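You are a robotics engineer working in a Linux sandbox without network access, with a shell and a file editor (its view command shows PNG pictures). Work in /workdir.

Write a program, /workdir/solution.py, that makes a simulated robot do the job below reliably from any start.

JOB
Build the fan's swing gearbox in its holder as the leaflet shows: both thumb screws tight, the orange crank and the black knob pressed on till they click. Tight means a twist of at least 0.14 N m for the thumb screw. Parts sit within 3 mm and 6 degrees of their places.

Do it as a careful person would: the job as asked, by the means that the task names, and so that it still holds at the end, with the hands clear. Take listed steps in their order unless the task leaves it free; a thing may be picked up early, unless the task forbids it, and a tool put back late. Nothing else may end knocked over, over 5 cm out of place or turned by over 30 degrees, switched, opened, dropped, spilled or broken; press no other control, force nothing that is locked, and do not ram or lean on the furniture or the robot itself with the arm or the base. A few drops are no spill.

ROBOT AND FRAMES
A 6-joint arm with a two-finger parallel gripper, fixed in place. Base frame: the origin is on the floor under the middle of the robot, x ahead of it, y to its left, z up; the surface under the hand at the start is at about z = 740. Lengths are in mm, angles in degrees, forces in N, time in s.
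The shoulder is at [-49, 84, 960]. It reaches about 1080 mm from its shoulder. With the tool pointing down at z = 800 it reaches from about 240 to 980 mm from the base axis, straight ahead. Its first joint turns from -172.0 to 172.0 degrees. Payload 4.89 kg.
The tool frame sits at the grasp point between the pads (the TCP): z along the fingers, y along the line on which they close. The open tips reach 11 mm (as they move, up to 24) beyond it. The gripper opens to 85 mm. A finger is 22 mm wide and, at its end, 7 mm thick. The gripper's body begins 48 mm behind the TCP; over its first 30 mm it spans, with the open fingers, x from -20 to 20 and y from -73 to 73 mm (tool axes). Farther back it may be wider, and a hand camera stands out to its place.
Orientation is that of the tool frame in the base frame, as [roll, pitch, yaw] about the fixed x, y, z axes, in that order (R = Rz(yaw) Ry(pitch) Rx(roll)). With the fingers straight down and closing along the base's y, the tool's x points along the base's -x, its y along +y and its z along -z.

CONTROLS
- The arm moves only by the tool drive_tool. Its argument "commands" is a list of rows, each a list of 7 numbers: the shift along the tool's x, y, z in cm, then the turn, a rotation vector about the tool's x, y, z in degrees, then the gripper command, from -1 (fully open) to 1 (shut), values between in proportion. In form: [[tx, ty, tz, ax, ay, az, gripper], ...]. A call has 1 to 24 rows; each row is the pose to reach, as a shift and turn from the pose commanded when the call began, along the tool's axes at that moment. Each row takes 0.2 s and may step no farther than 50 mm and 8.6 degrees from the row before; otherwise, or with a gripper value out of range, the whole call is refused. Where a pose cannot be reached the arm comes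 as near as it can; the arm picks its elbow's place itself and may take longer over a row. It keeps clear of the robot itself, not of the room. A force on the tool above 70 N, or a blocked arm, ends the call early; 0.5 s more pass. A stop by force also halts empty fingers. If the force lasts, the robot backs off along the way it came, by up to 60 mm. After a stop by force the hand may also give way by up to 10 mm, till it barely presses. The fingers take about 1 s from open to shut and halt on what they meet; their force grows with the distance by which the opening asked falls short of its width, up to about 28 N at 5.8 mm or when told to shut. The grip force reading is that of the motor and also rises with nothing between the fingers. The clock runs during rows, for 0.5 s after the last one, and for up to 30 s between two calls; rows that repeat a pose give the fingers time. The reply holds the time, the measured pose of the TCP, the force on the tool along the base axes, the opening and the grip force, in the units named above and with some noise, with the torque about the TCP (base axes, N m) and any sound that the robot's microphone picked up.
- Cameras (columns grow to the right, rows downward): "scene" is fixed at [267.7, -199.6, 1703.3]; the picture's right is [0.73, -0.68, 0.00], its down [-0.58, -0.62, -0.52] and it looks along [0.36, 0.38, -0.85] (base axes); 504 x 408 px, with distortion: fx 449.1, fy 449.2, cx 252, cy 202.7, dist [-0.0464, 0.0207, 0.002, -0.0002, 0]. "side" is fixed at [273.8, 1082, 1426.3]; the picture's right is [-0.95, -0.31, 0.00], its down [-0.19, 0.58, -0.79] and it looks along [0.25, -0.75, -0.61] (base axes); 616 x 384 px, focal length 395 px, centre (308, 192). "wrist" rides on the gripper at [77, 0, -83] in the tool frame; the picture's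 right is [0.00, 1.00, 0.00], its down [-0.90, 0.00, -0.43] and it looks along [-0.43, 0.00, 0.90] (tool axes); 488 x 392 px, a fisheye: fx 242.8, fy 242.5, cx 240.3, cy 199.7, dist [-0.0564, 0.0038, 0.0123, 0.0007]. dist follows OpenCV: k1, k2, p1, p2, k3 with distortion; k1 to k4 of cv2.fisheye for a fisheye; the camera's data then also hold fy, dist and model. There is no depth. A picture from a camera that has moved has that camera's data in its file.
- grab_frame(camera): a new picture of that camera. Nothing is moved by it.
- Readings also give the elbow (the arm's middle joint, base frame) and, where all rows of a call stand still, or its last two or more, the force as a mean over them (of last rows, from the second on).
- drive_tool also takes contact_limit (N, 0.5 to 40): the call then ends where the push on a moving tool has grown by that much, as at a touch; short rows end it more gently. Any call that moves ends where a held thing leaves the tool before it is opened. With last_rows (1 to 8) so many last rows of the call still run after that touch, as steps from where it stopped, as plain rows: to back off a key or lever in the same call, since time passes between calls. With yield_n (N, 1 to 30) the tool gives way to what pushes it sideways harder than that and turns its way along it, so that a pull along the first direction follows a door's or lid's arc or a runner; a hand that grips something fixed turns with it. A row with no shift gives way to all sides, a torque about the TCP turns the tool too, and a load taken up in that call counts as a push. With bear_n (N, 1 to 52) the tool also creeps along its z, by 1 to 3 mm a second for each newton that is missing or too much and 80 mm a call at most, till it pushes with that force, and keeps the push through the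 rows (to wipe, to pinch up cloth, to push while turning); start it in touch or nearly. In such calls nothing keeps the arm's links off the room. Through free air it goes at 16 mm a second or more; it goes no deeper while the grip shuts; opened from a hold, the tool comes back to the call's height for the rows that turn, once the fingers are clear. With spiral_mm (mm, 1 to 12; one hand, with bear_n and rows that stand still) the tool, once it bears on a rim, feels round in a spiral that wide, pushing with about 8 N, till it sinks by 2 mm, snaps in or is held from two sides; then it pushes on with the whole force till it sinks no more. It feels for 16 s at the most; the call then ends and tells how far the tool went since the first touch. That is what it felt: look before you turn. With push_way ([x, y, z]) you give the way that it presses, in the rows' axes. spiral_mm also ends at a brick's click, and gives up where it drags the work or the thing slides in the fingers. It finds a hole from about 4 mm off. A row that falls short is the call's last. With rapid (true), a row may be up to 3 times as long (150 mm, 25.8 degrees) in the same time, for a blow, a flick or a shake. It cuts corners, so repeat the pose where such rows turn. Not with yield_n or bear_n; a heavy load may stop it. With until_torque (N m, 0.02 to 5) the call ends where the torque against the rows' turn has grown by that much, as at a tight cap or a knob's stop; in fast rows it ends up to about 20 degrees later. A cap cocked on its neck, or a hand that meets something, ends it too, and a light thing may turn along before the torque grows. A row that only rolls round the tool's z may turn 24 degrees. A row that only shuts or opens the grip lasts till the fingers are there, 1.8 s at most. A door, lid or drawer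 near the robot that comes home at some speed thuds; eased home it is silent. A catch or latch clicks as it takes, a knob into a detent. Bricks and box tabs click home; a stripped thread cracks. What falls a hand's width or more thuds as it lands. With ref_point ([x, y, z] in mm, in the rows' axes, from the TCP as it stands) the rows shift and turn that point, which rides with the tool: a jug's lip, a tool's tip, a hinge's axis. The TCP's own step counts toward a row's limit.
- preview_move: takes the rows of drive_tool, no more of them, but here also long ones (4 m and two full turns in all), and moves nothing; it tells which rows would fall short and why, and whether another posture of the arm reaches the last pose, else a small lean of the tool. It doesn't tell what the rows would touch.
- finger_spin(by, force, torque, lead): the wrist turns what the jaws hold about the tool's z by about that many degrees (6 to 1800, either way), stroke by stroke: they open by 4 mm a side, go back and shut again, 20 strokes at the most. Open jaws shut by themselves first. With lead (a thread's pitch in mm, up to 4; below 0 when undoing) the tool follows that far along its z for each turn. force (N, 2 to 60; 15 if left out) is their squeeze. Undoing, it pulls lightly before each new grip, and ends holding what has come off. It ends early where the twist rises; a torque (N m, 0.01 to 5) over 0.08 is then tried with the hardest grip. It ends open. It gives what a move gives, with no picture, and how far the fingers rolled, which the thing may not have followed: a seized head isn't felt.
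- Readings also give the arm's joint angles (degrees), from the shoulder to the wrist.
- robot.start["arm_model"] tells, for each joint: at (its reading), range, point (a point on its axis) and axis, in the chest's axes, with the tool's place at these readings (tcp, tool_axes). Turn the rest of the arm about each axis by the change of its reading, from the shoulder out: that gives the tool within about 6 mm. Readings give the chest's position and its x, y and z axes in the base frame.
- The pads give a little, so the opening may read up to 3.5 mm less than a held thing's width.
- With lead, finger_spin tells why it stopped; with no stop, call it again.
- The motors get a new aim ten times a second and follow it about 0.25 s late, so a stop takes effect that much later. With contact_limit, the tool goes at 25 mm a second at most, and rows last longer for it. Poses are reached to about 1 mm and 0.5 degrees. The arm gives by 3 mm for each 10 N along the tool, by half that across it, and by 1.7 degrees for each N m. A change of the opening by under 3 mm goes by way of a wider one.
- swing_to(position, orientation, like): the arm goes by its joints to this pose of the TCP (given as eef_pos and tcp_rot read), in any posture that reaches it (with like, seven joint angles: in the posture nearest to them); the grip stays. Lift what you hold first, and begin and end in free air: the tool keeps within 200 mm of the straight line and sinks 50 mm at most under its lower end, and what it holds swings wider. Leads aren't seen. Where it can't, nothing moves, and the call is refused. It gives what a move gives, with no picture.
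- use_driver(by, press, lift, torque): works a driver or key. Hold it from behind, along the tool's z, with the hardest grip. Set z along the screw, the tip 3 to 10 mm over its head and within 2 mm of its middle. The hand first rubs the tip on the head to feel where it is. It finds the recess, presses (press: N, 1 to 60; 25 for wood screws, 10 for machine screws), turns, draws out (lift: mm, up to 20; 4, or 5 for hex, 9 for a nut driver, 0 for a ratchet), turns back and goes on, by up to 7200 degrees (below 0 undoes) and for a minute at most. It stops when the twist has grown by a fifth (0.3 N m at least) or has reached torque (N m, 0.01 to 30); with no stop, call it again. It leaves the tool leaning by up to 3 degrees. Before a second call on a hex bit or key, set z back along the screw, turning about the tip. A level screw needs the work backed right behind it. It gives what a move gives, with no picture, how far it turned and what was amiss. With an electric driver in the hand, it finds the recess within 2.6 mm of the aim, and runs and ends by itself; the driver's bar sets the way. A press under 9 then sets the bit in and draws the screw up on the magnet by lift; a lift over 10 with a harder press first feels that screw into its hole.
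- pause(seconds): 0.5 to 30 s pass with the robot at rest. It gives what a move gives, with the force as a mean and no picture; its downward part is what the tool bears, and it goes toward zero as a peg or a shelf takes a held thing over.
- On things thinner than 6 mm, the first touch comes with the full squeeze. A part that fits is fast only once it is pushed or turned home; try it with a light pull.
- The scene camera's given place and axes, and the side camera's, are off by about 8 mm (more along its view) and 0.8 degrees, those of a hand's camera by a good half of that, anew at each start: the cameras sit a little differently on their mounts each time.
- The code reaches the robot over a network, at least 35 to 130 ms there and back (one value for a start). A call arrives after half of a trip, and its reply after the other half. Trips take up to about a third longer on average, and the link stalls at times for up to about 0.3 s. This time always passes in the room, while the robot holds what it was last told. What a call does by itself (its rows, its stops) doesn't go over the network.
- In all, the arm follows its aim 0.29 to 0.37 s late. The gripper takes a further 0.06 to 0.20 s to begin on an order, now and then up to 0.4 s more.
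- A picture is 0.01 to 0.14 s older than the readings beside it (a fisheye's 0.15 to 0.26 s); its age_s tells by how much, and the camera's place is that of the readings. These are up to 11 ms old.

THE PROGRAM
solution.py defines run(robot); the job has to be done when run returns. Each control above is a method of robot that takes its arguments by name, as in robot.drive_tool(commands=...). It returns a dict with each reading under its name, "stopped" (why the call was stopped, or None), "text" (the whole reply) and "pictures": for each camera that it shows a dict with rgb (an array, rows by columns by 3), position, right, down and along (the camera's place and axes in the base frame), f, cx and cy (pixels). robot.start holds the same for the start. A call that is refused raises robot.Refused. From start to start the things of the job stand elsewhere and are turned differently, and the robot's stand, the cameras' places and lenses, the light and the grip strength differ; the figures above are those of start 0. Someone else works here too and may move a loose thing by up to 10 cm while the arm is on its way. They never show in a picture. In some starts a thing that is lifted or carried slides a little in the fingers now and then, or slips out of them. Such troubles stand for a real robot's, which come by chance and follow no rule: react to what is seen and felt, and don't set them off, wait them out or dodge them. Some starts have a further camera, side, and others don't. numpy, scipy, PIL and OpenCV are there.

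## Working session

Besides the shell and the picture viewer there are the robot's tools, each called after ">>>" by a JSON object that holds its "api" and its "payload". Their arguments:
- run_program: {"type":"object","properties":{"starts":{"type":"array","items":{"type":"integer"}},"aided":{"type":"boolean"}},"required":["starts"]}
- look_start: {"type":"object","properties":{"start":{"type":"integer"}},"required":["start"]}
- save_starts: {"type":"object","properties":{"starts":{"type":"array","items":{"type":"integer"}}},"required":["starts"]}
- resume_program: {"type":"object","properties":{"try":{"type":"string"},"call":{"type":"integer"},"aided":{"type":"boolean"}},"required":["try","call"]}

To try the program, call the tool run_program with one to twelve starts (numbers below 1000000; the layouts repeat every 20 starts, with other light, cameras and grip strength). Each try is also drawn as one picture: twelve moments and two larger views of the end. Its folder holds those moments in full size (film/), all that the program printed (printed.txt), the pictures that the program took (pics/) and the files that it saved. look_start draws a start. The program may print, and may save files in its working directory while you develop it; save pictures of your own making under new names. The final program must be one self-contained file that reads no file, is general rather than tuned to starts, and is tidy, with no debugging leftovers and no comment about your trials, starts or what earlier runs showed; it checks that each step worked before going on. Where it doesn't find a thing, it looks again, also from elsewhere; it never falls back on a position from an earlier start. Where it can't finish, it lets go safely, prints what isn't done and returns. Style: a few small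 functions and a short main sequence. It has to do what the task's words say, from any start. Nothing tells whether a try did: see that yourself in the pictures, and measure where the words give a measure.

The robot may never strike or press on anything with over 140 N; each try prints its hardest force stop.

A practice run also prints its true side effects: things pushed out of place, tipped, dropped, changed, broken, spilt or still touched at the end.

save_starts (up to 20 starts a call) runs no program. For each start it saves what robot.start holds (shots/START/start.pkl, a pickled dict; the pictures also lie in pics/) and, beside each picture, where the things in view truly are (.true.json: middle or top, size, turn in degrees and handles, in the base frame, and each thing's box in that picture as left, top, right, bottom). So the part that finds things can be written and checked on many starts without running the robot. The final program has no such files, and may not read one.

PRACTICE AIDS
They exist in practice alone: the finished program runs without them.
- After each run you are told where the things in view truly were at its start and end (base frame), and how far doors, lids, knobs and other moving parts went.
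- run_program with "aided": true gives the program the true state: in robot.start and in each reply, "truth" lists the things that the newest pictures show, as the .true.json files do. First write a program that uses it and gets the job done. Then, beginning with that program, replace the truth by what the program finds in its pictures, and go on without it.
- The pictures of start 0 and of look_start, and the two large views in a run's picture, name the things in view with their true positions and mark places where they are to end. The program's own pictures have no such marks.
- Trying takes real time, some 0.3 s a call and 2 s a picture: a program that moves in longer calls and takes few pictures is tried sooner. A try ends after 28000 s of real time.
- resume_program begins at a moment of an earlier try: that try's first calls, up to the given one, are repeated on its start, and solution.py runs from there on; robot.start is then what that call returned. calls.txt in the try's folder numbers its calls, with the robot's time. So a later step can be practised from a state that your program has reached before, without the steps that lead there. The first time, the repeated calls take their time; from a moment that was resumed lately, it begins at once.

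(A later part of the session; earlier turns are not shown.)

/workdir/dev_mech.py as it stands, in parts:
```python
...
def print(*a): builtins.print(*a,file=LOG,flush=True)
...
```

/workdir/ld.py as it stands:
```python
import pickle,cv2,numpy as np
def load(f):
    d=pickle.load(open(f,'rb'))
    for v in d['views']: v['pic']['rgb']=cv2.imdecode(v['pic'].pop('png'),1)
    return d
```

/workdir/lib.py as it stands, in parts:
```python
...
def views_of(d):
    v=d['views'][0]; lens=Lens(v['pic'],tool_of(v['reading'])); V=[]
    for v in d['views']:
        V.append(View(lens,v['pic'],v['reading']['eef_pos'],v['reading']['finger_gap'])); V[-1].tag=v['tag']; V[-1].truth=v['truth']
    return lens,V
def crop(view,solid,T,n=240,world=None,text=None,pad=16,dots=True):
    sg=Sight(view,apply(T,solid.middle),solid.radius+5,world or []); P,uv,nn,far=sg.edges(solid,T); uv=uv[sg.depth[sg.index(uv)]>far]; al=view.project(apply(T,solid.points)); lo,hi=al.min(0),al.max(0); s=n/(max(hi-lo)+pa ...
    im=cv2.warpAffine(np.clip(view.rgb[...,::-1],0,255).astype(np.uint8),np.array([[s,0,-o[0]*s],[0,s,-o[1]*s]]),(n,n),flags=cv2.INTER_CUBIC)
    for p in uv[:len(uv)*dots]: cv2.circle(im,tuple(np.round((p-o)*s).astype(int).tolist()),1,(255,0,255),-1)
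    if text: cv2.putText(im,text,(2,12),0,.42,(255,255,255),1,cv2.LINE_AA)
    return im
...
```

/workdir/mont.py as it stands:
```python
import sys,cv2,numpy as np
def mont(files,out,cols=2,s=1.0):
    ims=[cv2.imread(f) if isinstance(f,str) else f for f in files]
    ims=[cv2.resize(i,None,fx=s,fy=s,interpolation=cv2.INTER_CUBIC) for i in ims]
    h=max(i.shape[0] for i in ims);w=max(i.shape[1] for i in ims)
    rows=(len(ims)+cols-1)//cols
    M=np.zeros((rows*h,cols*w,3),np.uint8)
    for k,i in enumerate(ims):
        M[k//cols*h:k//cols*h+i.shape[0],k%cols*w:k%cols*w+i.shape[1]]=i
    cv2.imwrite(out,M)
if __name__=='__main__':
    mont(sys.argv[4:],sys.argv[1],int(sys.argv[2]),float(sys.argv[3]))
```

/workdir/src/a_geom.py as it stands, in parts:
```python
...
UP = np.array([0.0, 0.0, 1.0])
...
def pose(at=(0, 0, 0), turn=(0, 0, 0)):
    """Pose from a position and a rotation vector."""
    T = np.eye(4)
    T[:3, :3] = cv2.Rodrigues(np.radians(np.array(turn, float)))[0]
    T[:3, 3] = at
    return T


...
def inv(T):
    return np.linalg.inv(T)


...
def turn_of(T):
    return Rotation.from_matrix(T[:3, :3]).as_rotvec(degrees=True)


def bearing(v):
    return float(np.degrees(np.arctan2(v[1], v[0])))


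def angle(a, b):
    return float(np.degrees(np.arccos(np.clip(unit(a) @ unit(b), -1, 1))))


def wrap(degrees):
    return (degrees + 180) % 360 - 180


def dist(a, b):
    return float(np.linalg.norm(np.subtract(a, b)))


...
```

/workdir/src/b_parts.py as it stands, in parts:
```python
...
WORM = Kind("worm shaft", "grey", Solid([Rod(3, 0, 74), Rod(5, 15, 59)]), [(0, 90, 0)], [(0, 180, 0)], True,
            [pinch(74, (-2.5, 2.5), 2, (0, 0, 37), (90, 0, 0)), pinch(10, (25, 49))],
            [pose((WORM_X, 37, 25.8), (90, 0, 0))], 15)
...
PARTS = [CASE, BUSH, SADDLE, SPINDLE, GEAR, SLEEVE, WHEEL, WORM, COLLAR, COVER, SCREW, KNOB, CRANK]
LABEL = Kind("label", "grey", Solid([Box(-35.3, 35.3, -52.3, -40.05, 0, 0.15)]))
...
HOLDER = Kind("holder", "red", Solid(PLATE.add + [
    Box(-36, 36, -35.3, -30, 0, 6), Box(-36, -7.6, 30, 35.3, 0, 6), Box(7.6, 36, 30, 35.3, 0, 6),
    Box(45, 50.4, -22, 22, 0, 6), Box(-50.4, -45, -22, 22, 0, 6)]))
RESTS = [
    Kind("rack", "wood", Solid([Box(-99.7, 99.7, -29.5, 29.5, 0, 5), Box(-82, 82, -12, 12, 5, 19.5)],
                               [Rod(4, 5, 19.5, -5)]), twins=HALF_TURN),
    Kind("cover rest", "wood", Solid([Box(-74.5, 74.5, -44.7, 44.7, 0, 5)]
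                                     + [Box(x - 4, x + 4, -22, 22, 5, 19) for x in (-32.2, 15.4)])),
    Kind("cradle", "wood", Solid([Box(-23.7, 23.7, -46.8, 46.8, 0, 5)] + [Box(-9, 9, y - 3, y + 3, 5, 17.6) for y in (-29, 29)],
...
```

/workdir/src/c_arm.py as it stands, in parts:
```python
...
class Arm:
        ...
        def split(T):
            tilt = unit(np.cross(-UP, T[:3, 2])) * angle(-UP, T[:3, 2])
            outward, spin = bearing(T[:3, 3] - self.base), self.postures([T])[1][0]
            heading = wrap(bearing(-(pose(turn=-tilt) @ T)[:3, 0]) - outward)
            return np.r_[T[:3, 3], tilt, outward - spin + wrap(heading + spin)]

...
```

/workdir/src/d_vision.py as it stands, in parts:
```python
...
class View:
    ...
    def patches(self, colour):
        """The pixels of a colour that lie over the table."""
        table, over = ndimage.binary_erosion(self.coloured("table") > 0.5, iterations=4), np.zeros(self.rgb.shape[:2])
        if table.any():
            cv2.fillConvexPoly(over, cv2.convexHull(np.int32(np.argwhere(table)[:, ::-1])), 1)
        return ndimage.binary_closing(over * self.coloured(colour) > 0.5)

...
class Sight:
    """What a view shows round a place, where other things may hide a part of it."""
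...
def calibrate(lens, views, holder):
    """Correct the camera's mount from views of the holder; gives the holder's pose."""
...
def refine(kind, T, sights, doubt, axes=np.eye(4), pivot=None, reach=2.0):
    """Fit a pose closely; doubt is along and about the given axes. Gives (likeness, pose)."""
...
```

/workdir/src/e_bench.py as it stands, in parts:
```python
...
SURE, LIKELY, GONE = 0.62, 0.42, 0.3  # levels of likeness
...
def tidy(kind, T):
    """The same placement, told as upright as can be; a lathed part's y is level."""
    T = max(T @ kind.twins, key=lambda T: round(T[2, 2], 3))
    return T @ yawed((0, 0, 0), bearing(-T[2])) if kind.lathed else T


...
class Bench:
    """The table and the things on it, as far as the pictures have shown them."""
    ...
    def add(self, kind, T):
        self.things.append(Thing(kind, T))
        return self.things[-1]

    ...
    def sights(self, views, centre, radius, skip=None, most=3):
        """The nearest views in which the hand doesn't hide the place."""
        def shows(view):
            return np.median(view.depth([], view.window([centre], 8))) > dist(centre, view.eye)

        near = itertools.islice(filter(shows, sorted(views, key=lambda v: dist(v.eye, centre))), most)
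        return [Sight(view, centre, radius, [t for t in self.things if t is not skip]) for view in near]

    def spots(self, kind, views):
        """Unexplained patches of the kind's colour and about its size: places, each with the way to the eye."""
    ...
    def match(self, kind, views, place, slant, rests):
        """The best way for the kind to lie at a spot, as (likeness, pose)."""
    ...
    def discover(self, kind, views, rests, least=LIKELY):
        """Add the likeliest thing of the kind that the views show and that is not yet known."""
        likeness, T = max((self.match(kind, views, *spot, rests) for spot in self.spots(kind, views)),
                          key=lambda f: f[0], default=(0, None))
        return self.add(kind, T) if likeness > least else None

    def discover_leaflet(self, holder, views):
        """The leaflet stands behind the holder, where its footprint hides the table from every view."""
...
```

>>> {"api": "run_program", "payload": {"starts": [3,4,5,6,8,9,10,11,14,15,16,19], "aided": true}}

```text
start 3: the program ran to its end; ended at 62 s after 40 calls; force stops 0; side effects: none; picture: runs/014_start3/film.png
truly, at the start (base frame, mm): gear case middle [195.0, 564.0, 759.0], turned -111.0 degrees; brass bush middle [253.0, 633.0, 746.0], turned -112.0 degrees; brass bush middle [174.0, 791.0, 746.0], turned 99.0 degrees; worm saddle middle [113.0, 815.0, 750.0], turned 25.0 degrees; worm saddle middle [88.0, 772.0, 750.0], turned -114.0 degrees; large gear middle [323.0, 707.0, 777.0], turned 56.0 degrees; clutch spindle middle [580.0, 551.0, 780.0], turned -45.0 degrees; worm wheel middle [450.0, 734.0, 743.0], turned -19.0 degrees; clutch collar middle [284.0, 716.0, 743.0], turned -144.0 degrees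; gear sleeve middle [389.0, 516.0, 747.0], turned -23.0 degrees; worm shaft middle [155.0, 920.0, 756.0], turned -45.0 degrees; gearbox cover middle [385.0, 781.0, 746.0], turned -134.0 degrees; thumb screw middle [473.0, 549.0, 755.0], turned -171.0 degrees; thumb screw middle [527.0, 671.0, 755.0], turned 168.0 degrees; pull knob middle [450.0, 462.0, 751.0], turned 87.0 degrees; swing crank middle [383.0, 445.0, 749.0], turned 97.0 degrees
truly, at the end (base frame, mm): gear case middle [195.0, 564.0, 759.0], turned -111.0 degrees; brass bush middle [253.0, 633.0, 746.0], turned -112.0 degrees; brass bush middle [174.0, 791.0, 746.0], turned 99.0 degrees; worm saddle middle [113.0, 815.0, 750.0], turned 25.0 degrees; worm saddle middle [88.0, 772.0, 750.0], turned -114.0 degrees; large gear middle [323.0, 707.0, 777.0], turned 56.0 degrees; clutch spindle middle [580.0, 551.0, 780.0], turned -45.0 degrees; worm wheel middle [450.0, 734.0, 743.0], turned -19.0 degrees; clutch collar middle [284.0, 716.0, 743.0], turned -144.0 degrees; gear sleeve middle [389.0, 516.0, 747.0], turned -23.0 degrees; worm shaft middle [155.0, 920.0, 756.0], turned -45.0 degrees; gearbox cover middle [385.0, 781.0, 746.0], turned -134.0 degrees; thumb screw middle [473.0, 549.0, 755.0], turned -171.0 degrees; thumb screw middle [527.0, 671.0, 755.0], turned 168.0 degrees; pull knob middle [450.0, 462.0, 751.0], turned 87.0 degrees; swing crank middle [383.0, 445.0, 749.0], turned 97.0 degrees
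4 0.7245631718638925 [np.float64(0.8687477976200171), np.float64(0.3050533390705823)] [364. 643. 750.] 44.34798633100775

start 4: the program ran to its end; ended at 61 s after 40 calls; force stops 0; side effects: none; picture: runs/014_start4/film.png
truly, at the start (base frame, mm): gear case middle [242.0, 718.0, 759.0], turned -160.0 degrees; brass bush middle [88.0, 893.0, 746.0], turned 171.0 degrees; brass bush middle [158.0, 891.0, 746.0], turned 138.0 degrees; worm saddle middle [387.0, 559.0, 750.0], turned 115.0 degrees; worm saddle middle [184.0, 797.0, 750.0], turned -100.0 degrees; large gear middle [604.0, 472.0, 767.0], turned 95.0 degrees; clutch spindle middle [651.0, 622.0, 780.0], turned -45.0 degrees; worm wheel middle [578.0, 797.0, 743.0], turned 52.0 degrees; clutch collar middle [817.0, 632.0, 743.0], turned 12.0 degrees; gear sleeve middle [574.0, 402.0, 747.0], turned 85.0 degrees; worm shaft middle [226.0, 990.0, 756.0], turned -45.0 degrees; gearbox cover middle [362.0, 819.0, 752.0], turned 99.0 degrees; thumb screw middle [455.0, 624.0, 755.0], turned 23.0 degrees; thumb screw middle [591.0, 642.0, 760.0], turned -145.0 degrees; pull knob middle [551.0, 603.0, 751.0], turned -150.0 degrees; swing crank middle [557.0, 545.0, 749.0], turned -81.0 degrees
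truly, at the end (base frame, mm): gear case middle [242.0, 718.0, 759.0], turned -160.0 degrees; brass bush middle [88.0, 893.0, 746.0], turned 171.0 degrees; brass bush middle [158.0, 891.0, 746.0], turned 138.0 degrees; worm saddle middle [387.0, 559.0, 750.0], turned 115.0 degrees; worm saddle middle [184.0, 797.0, 750.0], turned -100.0 degrees; large gear middle [604.0, 472.0, 767.0], turned 95.0 degrees; clutch spindle middle [651.0, 622.0, 780.0], turned -45.0 degrees; worm wheel middle [578.0, 797.0, 743.0], turned 52.0 degrees; clutch collar middle [817.0, 632.0, 743.0], turned 12.0 degrees; gear sleeve middle [574.0, 402.0, 747.0], turned 85.0 degrees; worm shaft middle [226.0, 990.0, 756.0], turned -45.0 degrees; gearbox cover middle [362.0, 819.0, 752.0], turned 99.0 degrees; thumb screw middle [455.0, 624.0, 755.0], turned 23.0 degrees; thumb screw middle [591.0, 642.0, 760.0], turned -145.0 degrees; pull knob middle [551.0, 603.0, 751.0], turned -150.0 degrees; swing crank middle [557.0, 545.0, 749.0], turned -81.0 degrees
4 0.5027602254274617 [np.float64(0.32907619878824335), np.float64(0.6099691779381828)] [439. 706. 750.] 45.44228550120988

start 5: the program ran to its end; ended at 59 s after 40 calls; force stops 0; side effects: none; picture: runs/014_start5/film.png
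truly, at the start (base frame, mm): gear case middle [171.0, 556.0, 759.0], turned 42.0 degrees; brass bush middle [499.0, 547.0, 746.0], turned -82.0 degrees; brass bush middle [431.0, 573.0, 746.0], turned -32.0 degrees; worm saddle middle [249.0, 608.0, 750.0], turned 4.0 degrees; worm saddle middle [95.0, 863.0, 750.0], turned 96.0 degrees; large gear middle [204.0, 664.0, 767.0], turned -122.0 degrees; clutch spindle middle [580.0, 551.0, 780.0], turned -45.0 degrees; worm wheel middle [446.0, 532.0, 743.0], turned 52.0 degrees; clutch collar middle [722.0, 496.0, 743.0], turned -97.0 degrees; gear sleeve middle [512.0, 364.0, 747.0], turned -91.0 degrees; worm shaft middle [155.0, 920.0, 756.0], turned -45.0 degrees; gearbox cover middle [1.0, 599.0, 746.0], turned -40.0 degrees; thumb screw middle [671.0, 538.0, 755.0], turned 59.0 degrees; thumb screw middle [333.0, 391.0, 755.0], turned 87.0 degrees; pull knob middle [390.0, 800.0, 751.0], turned 108.0 degrees; swing crank middle [436.0, 753.0, 749.0], turned -146.0 degrees
truly, at the end (base frame, mm): gear case middle [171.0, 556.0, 759.0], turned 42.0 degrees; brass bush middle [499.0, 547.0, 746.0], turned -82.0 degrees; brass bush middle [431.0, 573.0, 746.0], turned -32.0 degrees; worm saddle middle [249.0, 608.0, 750.0], turned 4.0 degrees; worm saddle middle [95.0, 863.0, 750.0], turned 96.0 degrees; large gear middle [204.0, 664.0, 767.0], turned -122.0 degrees; clutch spindle middle [580.0, 551.0, 780.0], turned -45.0 degrees; worm wheel middle [446.0, 532.0, 743.0], turned 52.0 degrees; clutch collar middle [722.0, 496.0, 743.0], turned -97.0 degrees; gear sleeve middle [512.0, 364.0, 747.0], turned -91.0 degrees; worm shaft middle [155.0, 920.0, 756.0], turned -45.0 degrees; gearbox cover middle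 [1.0, 599.0, 746.0], turned -40.0 degrees; thumb screw middle [671.0, 538.0, 755.0], turned 59.0 degrees; thumb screw middle [333.0, 391.0, 755.0], turned 87.0 degrees; pull knob middle [390.0, 800.0, 751.0], turned 108.0 degrees; swing crank middle [436.0, 753.0, 749.0], turned -146.0 degrees
4 0.7026549356676122 [np.float64(0.31376829341752455), np.float64(0.881335430778563)] [354. 648. 750.] 45.16561300201903

start 6: the program ran to its end; ended at 59 s after 40 calls; force stops 0; side effects: none; picture: runs/014_start6/film.png
truly, at the start (base frame, mm): gear case middle [571.0, 423.0, 759.0], turned 5.0 degrees; brass bush middle [674.0, 353.0, 746.0], turned 147.0 degrees; brass bush middle [383.0, 376.0, 746.0], turned -124.0 degrees; worm saddle middle [388.0, 304.0, 750.0], turned -150.0 degrees; worm saddle middle [497.0, 586.0, 750.0], turned 72.0 degrees; large gear middle [774.0, 238.0, 767.0], turned 86.0 degrees; clutch spindle middle [700.0, 30.0, 780.0], turned -90.0 degrees; worm wheel middle [446.0, 175.0, 743.0], turned -25.0 degrees; clutch collar middle [512.0, -92.0, 743.0], turned 94.0 degrees; gear sleeve middle [581.0, -10.0, 747.0], turned 26.0 degrees; worm shaft middle [660.0, 591.0, 756.0], turned -90.0 degrees; gearbox cover middle [828.0, 599.0, 746.0], turned -91.0 degrees; thumb screw middle [786.0, 182.0, 755.0], turned 81.0 degrees; thumb screw middle [586.0, 101.0, 755.0], turned -108.0 degrees; pull knob middle [515.0, 335.0, 751.0], turned 62.0 degrees; swing crank middle [423.0, 97.0, 749.0], turned -53.0 degrees
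truly, at the end (base frame, mm): gear case middle [571.0, 423.0, 759.0], turned 5.0 degrees; brass bush middle [674.0, 353.0, 746.0], turned 147.0 degrees; brass bush middle [383.0, 376.0, 746.0], turned -124.0 degrees; worm saddle middle [388.0, 304.0, 750.0], turned -150.0 degrees; worm saddle middle [497.0, 586.0, 750.0], turned 72.0 degrees; large gear middle [774.0, 238.0, 767.0], turned 86.0 degrees; clutch spindle middle [700.0, 30.0, 780.0], turned -90.0 degrees; worm wheel middle [446.0, 175.0, 743.0], turned -25.0 degrees; clutch collar middle [512.0, -92.0, 743.0], turned 94.0 degrees; gear sleeve middle [581.0, -10.0, 747.0], turned 26.0 degrees; worm shaft middle [660.0, 591.0, 756.0], turned -90.0 degrees; gearbox cover middle [828.0, 599.0, 746.0], turned -91.0 degrees; thumb screw middle [786.0, 182.0, 755.0], turned 81.0 degrees; thumb screw middle [586.0, 101.0, 755.0], turned -108.0 degrees; pull knob middle [515.0, 335.0, 751.0], turned 62.0 degrees; swing crank middle [423.0, 97.0, 749.0], turned -53.0 degrees
4 0.6915177262654228 [np.float64(0.9334499338001478), np.float64(0.3207472628564574)] [612. 245. 750.] -0.3274784077495529

start 8: the program ran to its end; ended at 60 s after 40 calls; force stops 0; side effects: none; picture: runs/014_start8/film.png
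truly, at the start (base frame, mm): gear case middle [143.0, 591.0, 759.0], turned 9.0 degrees; brass bush middle [184.0, 687.0, 746.0], turned 116.0 degrees; brass bush middle [492.0, 513.0, 746.0], turned -166.0 degrees; worm saddle middle [128.0, 727.0, 750.0], turned -57.0 degrees; worm saddle middle [356.0, 865.0, 750.0], turned 106.0 degrees; large gear middle [506.0, 343.0, 767.0], turned -87.0 degrees; clutch spindle middle [580.0, 481.0, 780.0], turned -45.0 degrees; worm wheel middle [277.0, 295.0, 743.0], turned 32.0 degrees; clutch collar middle [242.0, 642.0, 743.0], turned 54.0 degrees; gear sleeve middle [298.0, 511.0, 747.0], turned -67.0 degrees; worm shaft middle [155.0, 849.0, 756.0], turned -45.0 degrees; gearbox cover middle [407.0, 662.0, 752.0], turned 93.0 degrees; thumb screw middle [570.0, 531.0, 760.0], turned 120.0 degrees; thumb screw middle [504.0, 442.0, 755.0], turned 22.0 degrees; pull knob middle [446.0, 750.0, 751.0], turned -50.0 degrees; swing crank middle [423.0, 406.0, 749.0], turned 110.0 degrees
truly, at the end (base frame, mm): gear case middle [143.0, 591.0, 759.0], turned 9.0 degrees; brass bush middle [184.0, 687.0, 746.0], turned 116.0 degrees; brass bush middle [492.0, 513.0, 746.0], turned -166.0 degrees; worm saddle middle [128.0, 727.0, 750.0], turned -57.0 degrees; worm saddle middle [356.0, 865.0, 750.0], turned 106.0 degrees; large gear middle [506.0, 343.0, 767.0], turned -87.0 degrees; clutch spindle middle [580.0, 481.0, 780.0], turned -45.0 degrees; worm wheel middle [277.0, 295.0, 743.0], turned 32.0 degrees; clutch collar middle [242.0, 642.0, 743.0], turned 54.0 degrees; gear sleeve middle [298.0, 511.0, 747.0], turned -67.0 degrees; worm shaft middle [155.0, 849.0, 756.0], turned -45.0 degrees; gearbox cover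 middle [407.0, 662.0, 752.0], turned 93.0 degrees; thumb screw middle [570.0, 531.0, 760.0], turned 120.0 degrees; thumb screw middle [504.0, 442.0, 755.0], turned 22.0 degrees; pull knob middle [446.0, 750.0, 751.0], turned -50.0 degrees; swing crank middle [423.0, 406.0, 749.0], turned 110.0 degrees
4 0.7055076563154024 [np.float64(0.8972667052876204), np.float64(0.15753561028941476)] [361. 573. 750.] 44.41006470403267

start 9: the program ran to its end; ended at 60 s after 40 calls; force stops 0; side effects: none; picture: runs/014_start9/film.png
truly, at the start (base frame, mm): gear case middle [607.0, 737.0, 759.0], turned 162.0 degrees; worm saddle middle [571.0, 515.0, 750.0], turned 169.0 degrees; worm saddle middle [896.0, 662.0, 750.0], turned -144.0 degrees; large gear middle [662.0, 71.0, 767.0], turned 31.0 degrees; clutch spindle middle [800.0, 130.0, 780.0], turned -90.0 degrees; worm wheel middle [821.0, 301.0, 743.0], turned -166.0 degrees; clutch collar middle [732.0, 188.0, 743.0], turned -117.0 degrees; gear sleeve middle [863.0, 119.0, 747.0], turned 100.0 degrees; worm shaft middle [760.0, 691.0, 756.0], turned -90.0 degrees; gearbox cover middle [534.0, 327.0, 746.0], turned -107.0 degrees; thumb screw middle [676.0, 202.0, 755.0], turned -132.0 degrees; thumb screw middle [879.0, 154.0, 755.0], turned 8.0 degrees; pull knob middle [607.0, 59.0, 751.0], turned 174.0 degrees; swing crank middle [500.0, 111.0, 749.0], turned 18.0 degrees
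truly, at the end (base frame, mm): gear case middle [607.0, 737.0, 759.0], turned 162.0 degrees; brass bush middle [625.0, 294.0, 746.0], turned 24.0 degrees; worm saddle middle [571.0, 515.0, 750.0], turned 169.0 degrees; worm saddle middle [896.0, 662.0, 750.0], turned -144.0 degrees; large gear middle [662.0, 71.0, 767.0], turned 31.0 degrees; clutch spindle middle [800.0, 130.0, 780.0], turned -90.0 degrees; worm wheel middle [821.0, 301.0, 743.0], turned -166.0 degrees; clutch collar middle [732.0, 188.0, 743.0], turned -117.0 degrees; gear sleeve middle [863.0, 119.0, 747.0], turned 100.0 degrees; worm shaft middle [760.0, 691.0, 756.0], turned -90.0 degrees; gearbox cover middle [534.0, 327.0, 746.0], turned -107.0 degrees; thumb screw middle [676.0, 202.0, 755.0], turned -132.0 degrees; thumb screw middle [879.0, 154.0, 755.0], turned 8.0 degrees; pull knob middle [607.0, 59.0, 751.0], turned 174.0 degrees; swing crank middle [500.0, 111.0, 749.0], turned 18.0 degrees
4 0.688577685161541 [np.float64(0.31958691690306296), np.float64(0.8589897844940424)] [705. 343. 750.] 0.052392027397721204

start 10: the program ran to its end; ended at 62 s after 40 calls; force stops 0; side effects: none; picture: runs/014_start10/film.png
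truly, at the start (base frame, mm): gear case middle [131.0, 715.0, 759.0], turned -156.0 degrees; brass bush middle [456.0, 542.0, 746.0], turned 160.0 degrees; brass bush middle [40.0, 902.0, 746.0], turned -119.0 degrees; worm saddle middle [134.0, 873.0, 750.0], turned -95.0 degrees; worm saddle middle [23.0, 862.0, 750.0], turned -156.0 degrees; large gear middle [314.0, 483.0, 767.0], turned 137.0 degrees; clutch spindle middle [545.0, 587.0, 780.0], turned -45.0 degrees; worm wheel middle [179.0, 609.0, 743.0], turned 119.0 degrees; clutch collar middle [560.0, 666.0, 743.0], turned 123.0 degrees; gear sleeve middle [448.0, 491.0, 747.0], turned -122.0 degrees; worm shaft middle [120.0, 955.0, 756.0], turned -45.0 degrees; gearbox cover middle [388.0, 758.0, 752.0], turned 43.0 degrees; thumb screw middle [688.0, 548.0, 755.0], turned 98.0 degrees; thumb screw middle [430.0, 459.0, 755.0], turned -53.0 degrees; pull knob middle [436.0, 701.0, 751.0], turned 56.0 degrees; swing crank middle [223.0, 477.0, 749.0], turned -31.0 degrees
truly, at the end (base frame, mm): gear case middle [131.0, 715.0, 759.0], turned -156.0 degrees; brass bush middle [456.0, 542.0, 746.0], turned 160.0 degrees; brass bush middle [40.0, 902.0, 746.0], turned -119.0 degrees; worm saddle middle [134.0, 873.0, 750.0], turned -95.0 degrees; worm saddle middle [23.0, 862.0, 750.0], turned -156.0 degrees; large gear middle [314.0, 483.0, 767.0], turned 137.0 degrees; clutch spindle middle [545.0, 587.0, 780.0], turned -45.0 degrees; worm wheel middle [179.0, 609.0, 743.0], turned 119.0 degrees; clutch collar middle [560.0, 666.0, 743.0], turned 123.0 degrees; gear sleeve middle [448.0, 491.0, 747.0], turned -122.0 degrees; worm shaft middle [120.0, 955.0, 756.0], turned -45.0 degrees; gearbox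 cover middle [388.0, 758.0, 752.0], turned 43.0 degrees; thumb screw middle [688.0, 548.0, 755.0], turned 98.0 degrees; thumb screw middle [430.0, 459.0, 755.0], turned -53.0 degrees; pull knob middle [436.0, 701.0, 751.0], turned 56.0 degrees; swing crank middle [223.0, 477.0, 749.0], turned -31.0 degrees
4 0.7116646674952778 [np.float64(0.9487650839146227), np.float64(0.2035231086483691)] [328. 678. 750.] 45.04670610266608

start 11: the program ran to its end; ended at 57 s after 40 calls; force stops 0; side effects: none; picture: runs/014_start11/film.png
truly, at the start (base frame, mm): gear case middle [891.0, 611.0, 759.0], turned 144.0 degrees; brass bush middle [682.0, 348.0, 746.0], turned -139.0 degrees; brass bush middle [581.0, 504.0, 746.0], turned 22.0 degrees; worm saddle middle [638.0, 85.0, 750.0], turned -83.0 degrees; worm saddle middle [499.0, 306.0, 750.0], turned 169.0 degrees; large gear middle [706.0, 254.0, 777.0], turned -29.0 degrees; clutch spindle middle [800.0, -20.0, 780.0], turned -90.0 degrees; worm wheel middle [706.0, -170.0, 743.0], turned -150.0 degrees; clutch collar middle [798.0, 115.0, 743.0], turned 140.0 degrees; gear sleeve middle [798.0, 294.0, 747.0], turned 112.0 degrees; worm shaft middle [760.0, 541.0, 756.0], turned -90.0 degrees; gearbox cover middle [673.0, 654.0, 746.0], turned 166.0 degrees; thumb screw middle [893.0, -78.0, 755.0], turned -17.0 degrees; thumb screw middle [608.0, 15.0, 755.0], turned -45.0 degrees; pull knob middle [621.0, 234.0, 751.0], turned 155.0 degrees; swing crank middle [504.0, 58.0, 749.0], turned -81.0 degrees
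truly, at the end (base frame, mm): gear case middle [891.0, 611.0, 759.0], turned 144.0 degrees; brass bush middle [682.0, 348.0, 746.0], turned -139.0 degrees; brass bush middle [581.0, 504.0, 746.0], turned 22.0 degrees; worm saddle middle [638.0, 85.0, 750.0], turned -83.0 degrees; worm saddle middle [499.0, 306.0, 750.0], turned 169.0 degrees; large gear middle [706.0, 254.0, 777.0], turned -29.0 degrees; clutch spindle middle [800.0, -20.0, 780.0], turned -90.0 degrees; worm wheel middle [706.0, -170.0, 743.0], turned -150.0 degrees; clutch collar middle [798.0, 115.0, 743.0], turned 140.0 degrees; gear sleeve middle [798.0, 294.0, 747.0], turned 112.0 degrees; worm shaft middle [760.0, 541.0, 756.0], turned -90.0 degrees; gearbox cover middle [673.0, 654.0, 746.0], turned 166.0 degrees; thumb screw middle [893.0, -78.0, 755.0], turned -17.0 degrees; thumb screw middle [608.0, 15.0, 755.0], turned -45.0 degrees; pull knob middle [621.0, 234.0, 751.0], turned 155.0 degrees; swing crank middle [504.0, 58.0, 749.0], turned -81.0 degrees
4 0.6623816588808558 [np.float64(0.9124044628697447), np.float64(0.25400069844636164)] [712. 196. 750.] -0.4210197376814835

start 14: the program ran to its end; ended at 60 s after 40 calls; force stops 0; side effects: none; picture: runs/014_start14/film.png
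truly, at the start (base frame, mm): gear case middle [46.0, 897.0, 759.0], turned 33.0 degrees; brass bush middle [212.0, 621.0, 746.0], turned 75.0 degrees; worm saddle middle [384.0, 699.0, 750.0], turned -26.0 degrees; worm saddle middle [296.0, 449.0, 750.0], turned 131.0 degrees; large gear middle [243.0, 341.0, 767.0], turned -115.0 degrees; clutch spindle middle [580.0, 481.0, 780.0], turned -45.0 degrees; worm wheel middle [614.0, 311.0, 743.0], turned -84.0 degrees; clutch collar middle [428.0, 423.0, 743.0], turned -42.0 degrees; gear sleeve middle [629.0, 551.0, 747.0], turned -94.0 degrees; worm shaft middle [155.0, 849.0, 756.0], turned -45.0 degrees; gearbox cover middle [196.0, 440.0, 746.0], turned 48.0 degrees; thumb screw middle [452.0, 701.0, 755.0], turned 52.0 degrees; thumb screw middle [619.0, 471.0, 760.0], turned -35.0 degrees; pull knob middle [588.0, 609.0, 751.0], turned 18.0 degrees; swing crank middle [522.0, 310.0, 749.0], turned 120.0 degrees
truly, at the end (base frame, mm): gear case middle [46.0, 897.0, 759.0], turned 33.0 degrees; brass bush middle [476.0, 396.0, 746.0], turned -43.0 degrees; brass bush middle [212.0, 621.0, 746.0], turned 75.0 degrees; worm saddle middle [384.0, 699.0, 750.0], turned -26.0 degrees; worm saddle middle [296.0, 449.0, 750.0], turned 131.0 degrees; large gear middle [243.0, 341.0, 767.0], turned -115.0 degrees; clutch spindle middle [580.0, 481.0, 780.0], turned -45.0 degrees; worm wheel middle [614.0, 311.0, 743.0], turned -84.0 degrees; clutch collar middle [428.0, 423.0, 743.0], turned -42.0 degrees; gear sleeve middle [629.0, 551.0, 747.0], turned -94.0 degrees; worm shaft middle [155.0, 849.0, 756.0], turned -45.0 degrees; gearbox cover middle [196.0, 440.0, 746.0], turned 48.0 degrees; thumb screw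 middle [452.0, 701.0, 755.0], turned 52.0 degrees; thumb screw middle [619.0, 471.0, 760.0], turned -35.0 degrees; pull knob middle [588.0, 609.0, 751.0], turned 18.0 degrees; swing crank middle [522.0, 310.0, 749.0], turned 120.0 degrees
4 0.6809584428005306 [np.float64(0.8910170202798326), np.float64(0.3166897346636688)] [363. 569. 750.] 44.13478468843427

start 15: the program ran to its end; ended at 57 s after 40 calls; force stops 0; side effects: none; picture: runs/014_start15/film.png
truly, at the start (base frame, mm): gear case middle [529.0, 522.0, 759.0], turned 178.0 degrees; brass bush middle [542.0, 408.0, 746.0], turned 43.0 degrees; brass bush middle [502.0, 167.0, 746.0], turned 145.0 degrees; worm saddle middle [388.0, 519.0, 750.0], turned -60.0 degrees; worm saddle middle [439.0, 620.0, 750.0], turned -167.0 degrees; large gear middle [662.0, 321.0, 777.0], turned 32.0 degrees; clutch spindle middle [750.0, 130.0, 780.0], turned -90.0 degrees; worm wheel middle [473.0, 445.0, 743.0], turned -107.0 degrees; clutch collar middle [619.0, 148.0, 743.0], turned -15.0 degrees; gear sleeve middle [604.0, 205.0, 747.0], turned -9.0 degrees; worm shaft middle [710.0, 691.0, 756.0], turned -90.0 degrees; gearbox cover middle [663.0, 464.0, 752.0], turned 109.0 degrees; thumb screw middle [754.0, 34.0, 760.0], turned -42.0 degrees; thumb screw middle [824.0, 226.0, 755.0], turned -17.0 degrees; pull knob middle [606.0, 107.0, 751.0], turned 151.0 degrees; swing crank middle [737.0, -10.0, 749.0], turned 92.0 degrees
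truly, at the end (base frame, mm): gear case middle [529.0, 522.0, 759.0], turned 178.0 degrees; brass bush middle [542.0, 408.0, 746.0], turned 43.0 degrees; worm saddle middle [388.0, 519.0, 750.0], turned -60.0 degrees; worm saddle middle [439.0, 620.0, 750.0], turned -167.0 degrees; large gear middle [662.0, 321.0, 777.0], turned 32.0 degrees; clutch spindle middle [750.0, 130.0, 780.0], turned -90.0 degrees; worm wheel middle [473.0, 445.0, 743.0], turned -107.0 degrees; clutch collar middle [619.0, 148.0, 743.0], turned -15.0 degrees; gear sleeve middle [604.0, 205.0, 747.0], turned -9.0 degrees; worm shaft middle [710.0, 691.0, 756.0], turned -90.0 degrees; gearbox cover middle [663.0, 464.0, 752.0], turned 109.0 degrees; thumb screw middle [754.0, 34.0, 760.0], turned -42.0 degrees; thumb screw middle [824.0, 226.0, 755.0], turned -17.0 degrees; pull knob middle [606.0, 107.0, 751.0], turned 151.0 degrees; swing crank middle [737.0, -10.0, 749.0], turned 92.0 degrees
4 0.6608737977135317 [np.float64(0.9296560178045183), np.float64(0.32033731898263795)] [663. 350. 750.] -0.579152913587664

start 16: the program ran to its end; ended at 60 s after 40 calls; force stops 0; side effects: none; picture: runs/014_start16/film.png
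truly, at the start (base frame, mm): gear case middle [150.0, 708.0, 759.0], turned -2.0 degrees; brass bush middle [25.0, 674.0, 746.0], turned -139.0 degrees; brass bush middle [284.0, 962.0, 746.0], turned 149.0 degrees; worm saddle middle [259.0, 565.0, 750.0], turned 159.0 degrees; worm saddle middle [36.0, 774.0, 750.0], turned -147.0 degrees; large gear middle [173.0, 511.0, 767.0], turned -154.0 degrees; clutch spindle middle [545.0, 516.0, 780.0], turned -45.0 degrees; worm wheel middle [337.0, 398.0, 743.0], turned 175.0 degrees; clutch collar middle [430.0, 680.0, 743.0], turned -37.0 degrees; gear sleeve middle [261.0, 478.0, 747.0], turned -54.0 degrees; worm shaft middle [120.0, 884.0, 756.0], turned -45.0 degrees; gearbox cover middle [44.0, 957.0, 746.0], turned -114.0 degrees; thumb screw middle [450.0, 644.0, 755.0], turned -43.0 degrees; thumb screw middle [461.0, 500.0, 755.0], turned -157.0 degrees; pull knob middle [317.0, 765.0, 751.0], turned -112.0 degrees; swing crank middle [578.0, 378.0, 749.0], turned -58.0 degrees
truly, at the end (base frame, mm): gear case middle [150.0, 708.0, 759.0], turned -2.0 degrees; brass bush middle [25.0, 674.0, 746.0], turned -139.0 degrees; brass bush middle [284.0, 962.0, 746.0], turned 149.0 degrees; worm saddle middle [259.0, 565.0, 750.0], turned 159.0 degrees; worm saddle middle [36.0, 774.0, 750.0], turned -147.0 degrees; large gear middle [173.0, 511.0, 767.0], turned -154.0 degrees; clutch spindle middle [545.0, 516.0, 780.0], turned -45.0 degrees; worm wheel middle [337.0, 398.0, 743.0], turned 175.0 degrees; clutch collar middle [430.0, 680.0, 743.0], turned -37.0 degrees; gear sleeve middle [261.0, 478.0, 747.0], turned -54.0 degrees; worm shaft middle [120.0, 884.0, 756.0], turned -45.0 degrees; gearbox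 cover middle [44.0, 957.0, 746.0], turned -114.0 degrees; thumb screw middle [450.0, 644.0, 755.0], turned -43.0 degrees; thumb screw middle [461.0, 500.0, 755.0], turned -157.0 degrees; pull knob middle [317.0, 765.0, 751.0], turned -112.0 degrees; swing crank middle [578.0, 378.0, 749.0], turned -58.0 degrees
4 0.7301095130124713 [np.float64(0.9070713785476983), np.float64(0.29527008594595827)] [324. 604. 750.] 44.28874376452072

start 19: the program ran to its end; ended at 61 s after 40 calls; force stops 0; side effects: none; picture: runs/014_start19/film.png
truly, at the start (base frame, mm): gear case middle [694.0, 803.0, 759.0], turned 159.0 degrees; brass bush middle [651.0, 201.0, 746.0], turned 176.0 degrees; worm saddle middle [458.0, 730.0, 750.0], turned -89.0 degrees; worm saddle middle [640.0, 475.0, 750.0], turned -134.0 degrees; large gear middle [565.0, 521.0, 767.0], turned -126.0 degrees; clutch spindle middle [750.0, 130.0, 780.0], turned -90.0 degrees; worm wheel middle [538.0, 274.0, 743.0], turned -121.0 degrees; clutch collar middle [799.0, 337.0, 743.0], turned -175.0 degrees; worm shaft middle [710.0, 691.0, 756.0], turned -90.0 degrees; gearbox cover middle [768.0, 496.0, 754.0], turned 88.0 degrees; thumb screw middle [737.0, 301.0, 755.0], turned -49.0 degrees; thumb screw middle [560.0, 215.0, 755.0], turned -158.0 degrees; pull knob middle [475.0, 3.0, 751.0], turned 70.0 degrees; swing crank middle [479.0, 385.0, 749.0], turned -120.0 degrees
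truly, at the end (base frame, mm): gear case middle [694.0, 803.0, 759.0], turned 159.0 degrees; brass bush middle [651.0, 201.0, 746.0], turned 176.0 degrees; brass bush middle [783.0, 383.0, 746.0], turned -91.0 degrees; worm saddle middle [458.0, 730.0, 750.0], turned -89.0 degrees; worm saddle middle [640.0, 475.0, 750.0], turned -134.0 degrees; large gear middle [565.0, 521.0, 767.0], turned -126.0 degrees; clutch spindle middle [750.0, 130.0, 780.0], turned -90.0 degrees; worm wheel middle [538.0, 274.0, 743.0], turned -121.0 degrees; clutch collar middle [799.0, 337.0, 743.0], turned -175.0 degrees; gear sleeve middle [571.0, 418.0, 747.0], turned 109.0 degrees; worm shaft middle [710.0, 691.0, 756.0], turned -90.0 degrees; gearbox cover middle [768.0, 496.0, 754.0], turned 88.0 degrees; thumb screw middle [737.0, 301.0, 755.0], turned -49.0 degrees; thumb screw middle [560.0, 215.0, 755.0], turned -158.0 degrees; pull knob middle [475.0, 3.0, 751.0], turned 70.0 degrees; swing crank middle [479.0, 385.0, 749.0], turned -120.0 degrees
4 0.7078642029380151 [np.float64(0.3209720190789085), np.float64(0.8770837659249082)] [666. 355. 750.] 0.14321244212096773
```

```bash
cd /workdir && cat > t12.py <<'E'
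from lib import *
import sys
def go(s):
    d=load(f'runs/014_start{s}/data.pkl'); lens,V=views_of(d); b=Bench(); t=time.time(); m0=lens.mount.copy()
    H=calibrate(lens,[v for v in V if v.tag=='cal'],d['H']); b.table=H[2,3]-10
    b.add(HOLDER,H); b.add(LABEL,H)
    l=b.discover_leaflet(H,[v for v in V if v.tag in('high','over','leaf')]); L0=inv(H)@l.pose; b.things.remove(l)
    S=[v for v in V if v.tag=='survey']
    l=b.discover_leaflet(H,S); L=inv(H)@l.pose
    o=f"{s} H {H[:3,3]} {bearing(H[:3,0]):.2f} leaf {L0[:2,3]} {bearing(L0[:3,0]):.0f} {L[:2,3]} {bearing(L[:3,0]):.0f} t{time.time()-t:.0f}\n   "
    for k in RESTS:
        t=time.time(); r=b.discover(k,S,k.rests)
        o+=f" {k.name} {(inv(H)@r.pose)[:2,3].round()} {bearing((inv(H)@r.pose)[:3,0]):.0f} t{time.time()-t:.0f}" if r else f" NO {k.name}"
    o+='\n   '; ims=[]
    for k in sorted(PARTS,key=lambda k:-np.prod(k.solid.hi-k.solid.lo)):
        for _ in k.seats:
            t=time.time(); rests=k.rests[k is WORM:][:1]
            M=sorted((b.match(k,S,*sp,rests) for sp in b.spots(k,S)),key=lambda f:-f[0])+[(0,None)]*2
            o+=f" {k.name.split()[-1]} {M[0][0]:.2f}/{M[1][0]:.2f}"
            if M[0][0]>LIKELY:
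                r=b.add(k,M[0][1]); tr=min((u for u in d['truth'] if u['name']==k.name),key=lambda u:dist(u['centre'],r.middle))
                e=dist(tr['centre'],r.middle); ti=angle(tidy(k,r.pose)[:3,2],UP); ye=wrap((bearing(r.pose[:3,0])-tr['yaw'])*len(k.twins))/len(k.twins)*(not k.lathed)
                if e>3 or (abs(ti-tr['tilt'])>3 and k is not WORM) or abs(ye)>6:
                    o+=f" !!e{e:.1f},tilt{ti:.0f}/{tr['tilt']},yaw{ye:.0f}"; ims+=[crop(g.view,k.solid,r.pose,150,text=f'{s} {k.name}') for g in b.sights(S,r.middle,30)[:2]]
            else: o+=' !!MISSING'
            if time.time()-t>4: o+=f" t{time.time()-t:.0f}"
    pickle.dump((lens.mount,b.table,[(t.kind.name,t.pose) for t in b.things]),open(f'runs/014_start{s}/bench.pkl','wb'))
    print(o,flush=True); return ims
if __name__=='__main__':
    import multiprocessing as mp
    ims=sum(mp.Pool(2).map(go,[int(a) for a in sys.argv[1:]] or [3,4,5,6,8,9,10,11,14,15,16,19],1),[])
    if ims: mont(ims,'v/a.png',10)
E
export OMP_NUM_THREADS=1 OPENBLAS_NUM_THREADS=1; time python3 t12.py
```

```text
4 H [431.32 714.38 749.98] -45.19 leaf [-104.  240.] -6 [-100.  240.] -6 t5
    rack [225.  91.] -180 t9 cover rest [-200.  100.] 0 t4 cradle [-340.   50.] 0 t2
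    case 0.61/0.61 t71 gear 0.76/0.00 cover 0.68/0.00 t5 spindle 0.54/0.38 screw 0.70/0.70 screw 0.65/0.65 crank 0.58/0.38 !!e0.8,tilt0/0,yaw44 t13 shaft 0.49/0.47 !!e4.7,tilt88/15,yaw-0 t41 knob 0.78/0.33 wheel 0.91/0.00 saddle 0.56/0.50 saddle 0.50/0.00 sleeve 0.63/0.43 collar 0.83/0.00 bush 0.77/0.68 bush 0.68/0.00
3 H [360.65 643.4  749.71] -44.64 leaf [ 16. 236.] -4 [ 20. 236.] -4 t5
    rack [225.  89.] 180 t12 cover rest [-200.  101.] -0 t6 cradle [-341.   52.] 0 t1
    case 0.55/0.53 t53 gear 0.70/0.68 cover 0.72/0.72 t9 spindle 0.50/0.47 screw 0.79/0.76 screw 0.76/0.76 crank 0.60/0.37 !!e1.4,tilt0/0,yaw-65 t17 shaft 0.59/0.48 t58 knob 0.75/0.29 wheel 0.83/0.00 saddle 0.53/0.53 saddle 0.53/0.00 sleeve 0.60/0.39 collar 0.90/0.00 bush 0.75/0.57 bush 0.57/0.35
5 H [360.55 643.3  750.12] -45.58 leaf [ 20. 220.] 3 [ 20. 224.] 3 t5
    rack [224.  93.] 180 t11 cover rest [-201.   99.] 0 t5 cradle [-340.   48.] -179 t1
    case 0.58/0.52 t75 gear 0.61/0.29 cover 0.49/0.00 t6 spindle 0.52/0.51 screw 0.50/0.37 screw 0.37/0.00 !!MISSING crank 0.71/0.37 !!e1.4,tilt0/0,yaw-100 t19 shaft 0.59/0.49 !!e3.5,tilt87/15,yaw-0 t43 knob 0.66/0.32 wheel 0.77/0.00 saddle 0.50/0.49 !!e2.3,tilt0/0,yaw9 saddle 0.49/0.00 sleeve 0.60/0.34 collar 0.75/0.00 bush 0.56/0.55 bush 0.55/0.32
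6 H [609.78 250.38 750.16] -88.87 leaf [-32. 236.] -2 [-24. 236.] -2 t5
    rack [227.  85.] 179 t12 cover rest [-198.  102.] 0 t6 cradle [-340.   57.] 177 t2
    case 0.48/0.47 t78 gear 0.51/0.00 cover 0.55/0.00 !!e4.0,tilt0/0,yaw-1 t6 spindle 0.42/0.35 !!e3.6,tilt3/0,yaw-0 screw 0.51/0.50 screw 0.50/0.39 crank 0.47/0.34 !!e1.0,tilt0/0,yaw-122 t14 shaft 0.40/0.40 !!MISSING t48 knob 0.46/0.36 !!e3.4,tilt0/0,yaw-0 wheel 0.53/0.00 saddle 0.45/0.40 !!e5.5,tilt0/0,yaw3 saddle 0.40/0.29 !!MISSING sleeve 0.49/0.40 collar 0.54/0.32 bush 0.39/0.38 !!MISSING bush 0.39/0.38 !!MISSING
8 H [360.59 572.65 750.04] -45.18 leaf [ -0. 248.] 4 [ -4. 248.] 3 t4
    rack [225.  91.] -180 t10 cover rest [-200.  100.] 0 t5 cradle [-340.   49.] -180 t2
    case 0.57/0.57 t47 gear 0.65/0.26 cover 0.67/0.00 t4 spindle 0.53/0.51 screw 0.80/0.79 screw 0.73/0.73 crank 0.66/0.38 !!e0.8,tilt0/0,yaw61 t15 shaft 0.63/0.49 t42 knob 0.82/0.33 wheel 0.88/0.00 saddle 0.60/0.60 saddle 0.60/0.00 sleeve 0.70/0.39 collar 0.82/0.00 bush 0.81/0.73 bush 0.73/0.00
9 H [709.81 350.12 750.2 ] -89.25 leaf [-60. 232.] 5 [-56. 232.] 4 t4
    rack [227.  88.] 180 t11 cover rest [-200.  102.] -0 t6 cradle [-341.   54.] -1 t2
    case 0.55/0.00 t44 gear 0.52/0.00 cover 0.48/0.48 t11 spindle 0.48/0.46 screw 0.69/0.63 screw 0.63/0.61 crank 0.49/0.35 !!e1.4,tilt0/0,yaw122 t13 shaft 0.51/0.46 t36 knob 0.60/0.31 wheel 0.72/0.00 saddle 0.51/0.48 saddle 0.48/0.00 sleeve 0.61/0.34 collar 0.66/0.00 bush 0.60/0.50 bush 0.50/0.35
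Still running in the background as job /tmp/bash_jobs.1000/a9d2b58d55fb (pid 2758).
```

```bash
cd /workdir && kill -- -$(cat /tmp/bash_jobs.1000/a9d2b58d55fb/pid); cat > t13.py <<'E'
from lib import *
def go(s):
    d=load(f'runs/014_start{s}/data.pkl'); lens,V=views_of(d); t=time.time(); m0=lens.mount.copy()
    H=calibrate(lens,[v for v in V if v.tag=='cal'],d['H']); o=f"{s} {H[:3,3]} {bearing(H[:3,0]):.2f} {(inv(m0)@lens.mount)[:3,3]} {turn_of(inv(m0)@lens.mount)}\n"
    lens.mount=m0
    H=calibrate(lens,V,d['H']); o+=f"  {H[:3,3]} {bearing(H[:3,0]):.2f} {(inv(m0)@lens.mount)[:3,3]} {turn_of(inv(m0)@lens.mount)} t{time.time()-t:.0f}\n  "
    for v in V:
        l,T=refine(HOLDER,H,[Sight(v,H[:3,3],110,[])],[5,5,1e-3,1e-3,1e-3,1e-3],reach=4); e=(inv(H)@T)[:2,3]; o+=f"{v.tag[0]}({e[0]:.1f},{e[1]:.1f}) "
    return o
import multiprocessing as mp
print('\n'.join(mp.Pool(2).map(go,[3,4,5,6,8,9,10,11])))
E
export OMP_NUM_THREADS=1 OPENBLAS_NUM_THREADS=1; time python3 t13.py
```

```text
3 [360.65 643.4  749.71] -44.64 [ 1.47  0.23 -4.79] [-0.19  0.26 -0.56]
  [360.68 643.51 750.06] -45.00 [ 2.33  1.12 -4.6 ] [ 0.05 -0.08 -0.27] t1
  h(-0.2,-0.2) o(0.7,0.1) l(0.2,0.4) l(0.0,-0.1) c(-0.2,0.0) c(0.1,0.0) c(-0.1,-0.1) c(0.1,0.1) c(-0.1,-0.1) c(0.1,-0.1) c(0.0,0.1) c(-0.1,0.1) s(0.5,0.4) s(0.1,0.2) s(-1.1,0.5) s(-0.9,-0.4) s(-0.4,-0.2) s(0.2,0.2) s(0.5,-0.1) s(1.3,0.1) 
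4 [431.32 714.38 749.98] -45.19 [-1.52  2.68  3.71] [-0.1   0.08  0.25]
  [431.32 714.36 750.09] -44.97 [-1.1   2.99  3.74] [-0.02  0.03 -0.01] t1
  h(0.9,-0.0) o(-0.1,0.5) l(0.2,0.6) l(0.1,0.3) c(0.1,0.0) c(0.0,-0.1) c(0.1,0.0) c(-0.1,0.2) c(-0.1,-0.1) c(0.0,0.1) c(-0.0,-0.1) c(-0.0,0.2) s(0.5,0.3) s(-0.2,0.2) s(-1.4,0.1) s(-0.3,0.3) s(-0.3,0.2) s(0.1,0.1) s(0.4,0.1) s(0.5,-0.1) 
5 [360.55 643.3  750.12] -45.58 [-2.82 -1.56  0.27] [-0.34 -0.9   0.45]
  [360.65 643.37 750.24] -45.00 [-3.16 -0.98  0.38] [-0.18 -0.65 -0.09] t1
  h(0.2,-0.5) o(0.4,-0.1) l(0.0,0.6) l(0.2,0.1) c(-0.0,0.0) c(-0.2,-0.0) c(0.2,-0.0) c(-0.0,0.1) c(-0.0,-0.1) c(-0.0,0.1) c(-0.9,-0.0) c(0.0,0.0) s(0.3,0.2) s(-0.1,0.4) s(-1.2,0.2) s(-0.9,-1.0) s(-0.2,-0.2) s(0.2,0.2) s(0.1,0.1) s(1.1,-0.0) 
6 [609.78 250.38 750.16] -88.87 [3.55 0.57 0.48] [ 0.01  0.84 -1.06]
  [609.88 250.4  750.28] -89.97 [4.49 0.83 0.48] [ 0.05  0.3  -0.09] t1
  h(0.1,0.3) o(0.2,0.4) l(0.1,0.2) l(0.0,0.3) c(-0.0,0.1) c(-0.1,0.1) c(-0.1,-0.2) c(-0.2,0.2) c(0.1,-0.0) c(-0.0,-0.3) c(0.2,0.1) c(0.1,-0.0) s(0.6,0.1) s(-0.2,0.5) s(-1.5,0.4) s(-0.5,-0.3) s(0.1,-0.5) s(0.2,-0.4) s(-0.6,0.1) s(0.6,0.3) 
8 [360.59 572.65 750.04] -45.18 [ 1.39  1.09 -7.25] [-0.11 -0.16  0.03]
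  [360.65 572.68 750.2 ] -45.03 [ 1.28  1.62 -7.06] [ 0.05 -0.09 -0.09] t1
  h(0.1,0.1) o(0.3,-0.1) l(0.1,0.2) l(-0.0,-0.0) c(0.1,-0.0) c(-0.0,0.1) c(-0.1,0.1) c(0.1,-0.0) c(-0.1,-0.1) c(-0.1,0.0) c(-0.1,0.0) c(-0.0,-0.1) s(0.5,0.4) s(-0.0,0.2) s(-1.2,0.5) s(-0.7,-0.2) s(-0.1,-0.3) s(-0.1,0.3) s(0.5,-0.0) s(0.7,0.0) 
9 [709.81 350.12 750.2 ] -89.25 [-0.23  4.01 -0.2 ] [-0.59  0.55 -0.61]
  [709.93 350.02 750.34] -89.96 [ 0.09  4.35 -0.11] [-0.49  0.27  0.07] t1
  h(0.1,-0.4) o(0.4,-0.3) l(0.2,0.5) l(0.2,0.3) c(-0.1,0.1) c(0.1,-0.0) c(0.1,0.1) c(-0.3,-0.2) c(-0.1,-0.0) c(-0.2,-0.2) c(0.0,0.1) c(0.1,0.1) s(0.3,0.7) s(-0.1,0.4) s(-1.2,0.3) s(-0.6,-0.1) s(-0.3,0.0) s(0.1,0.1) s(0.5,-0.1) s(1.2,0.3) 
10 [325.25 678.6  749.87] -44.87 [ 1.62 -1.67  0.39] [-0.26  0.32  0.3 ]
  [325.32 678.66 750.12] -45.00 [ 2.26 -1.1   0.6 ] [-0.11  0.11  0.39] t1
  h(-0.0,-0.2) o(0.5,0.0) l(0.1,0.6) l(0.4,0.0) c(-0.2,0.0) c(0.2,-0.0) c(0.1,-0.1) c(-0.2,0.1) c(-0.2,-0.1) c(0.0,-0.1) c(0.0,0.1) c(0.1,-0.0) s(0.3,0.3) s(0.0,0.4) s(-1.0,0.2) s(-0.6,-0.3) s(-0.1,-0.5) s(-0.0,-0.1) s(0.4,-0.1) s(0.7,-0.1) 
11 [709.94 200.13 749.43] -90.41 [-0.6  -4.14  4.  ] [-0.24  0.44  0.67]
  [709.98 200.1  749.5 ] -89.97 [-0.76 -3.47  4.24] [-0.01  0.61  0.24] t1
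  h(-0.0,-0.1) o(0.7,-0.2) l(-0.2,0.0) l(0.5,-0.0) c(-0.0,0.6) c(-0.1,-0.0) c(-0.3,-0.1) c(0.2,0.2) c(-0.1,-0.1) c(0.0,0.0) c(0.4,-0.1) c(0.1,0.1) s(0.6,0.2) s(-0.2,0.1) s(-1.5,0.7) s(-0.5,-0.8) s(-0.1,-0.1) s(0.1,0.1) s(0.6,0.1) s(1.3,0.2) 
real	0m10.651s
user	0m20.161s
sys	0m0.535s
```

```bash
cd /workdir && cat > t14.py <<'E'
from lib import *
ims=[]
C=dict(grey=(255,255,255),black=(90,0,90),red=(0,0,255),orange=(0,128,255),brass=(0,200,200),green=(0,255,0),blue=(255,0,0),wood=(40,70,110))
for s,ks in((3,(0,4)),(5,(1,3)),(9,(7,3))):
    d=load(f'runs/014_start{s}/data.pkl'); lens,V=views_of(d); S=[v for v in V if v.tag=='survey']
    for k in ks:
        v=S[k]; im=np.zeros_like(v.raw)
        for c in('wood','red','black','grey','brass','orange','green','blue'): im[v.patches(c)]=C[c]
        ims+=[np.clip(v.rgb[...,::-1],0,255).astype(np.uint8),im]
mont(ims,'v/a.png',4)
E
python3 t14.py
```

```text
(no output)
```

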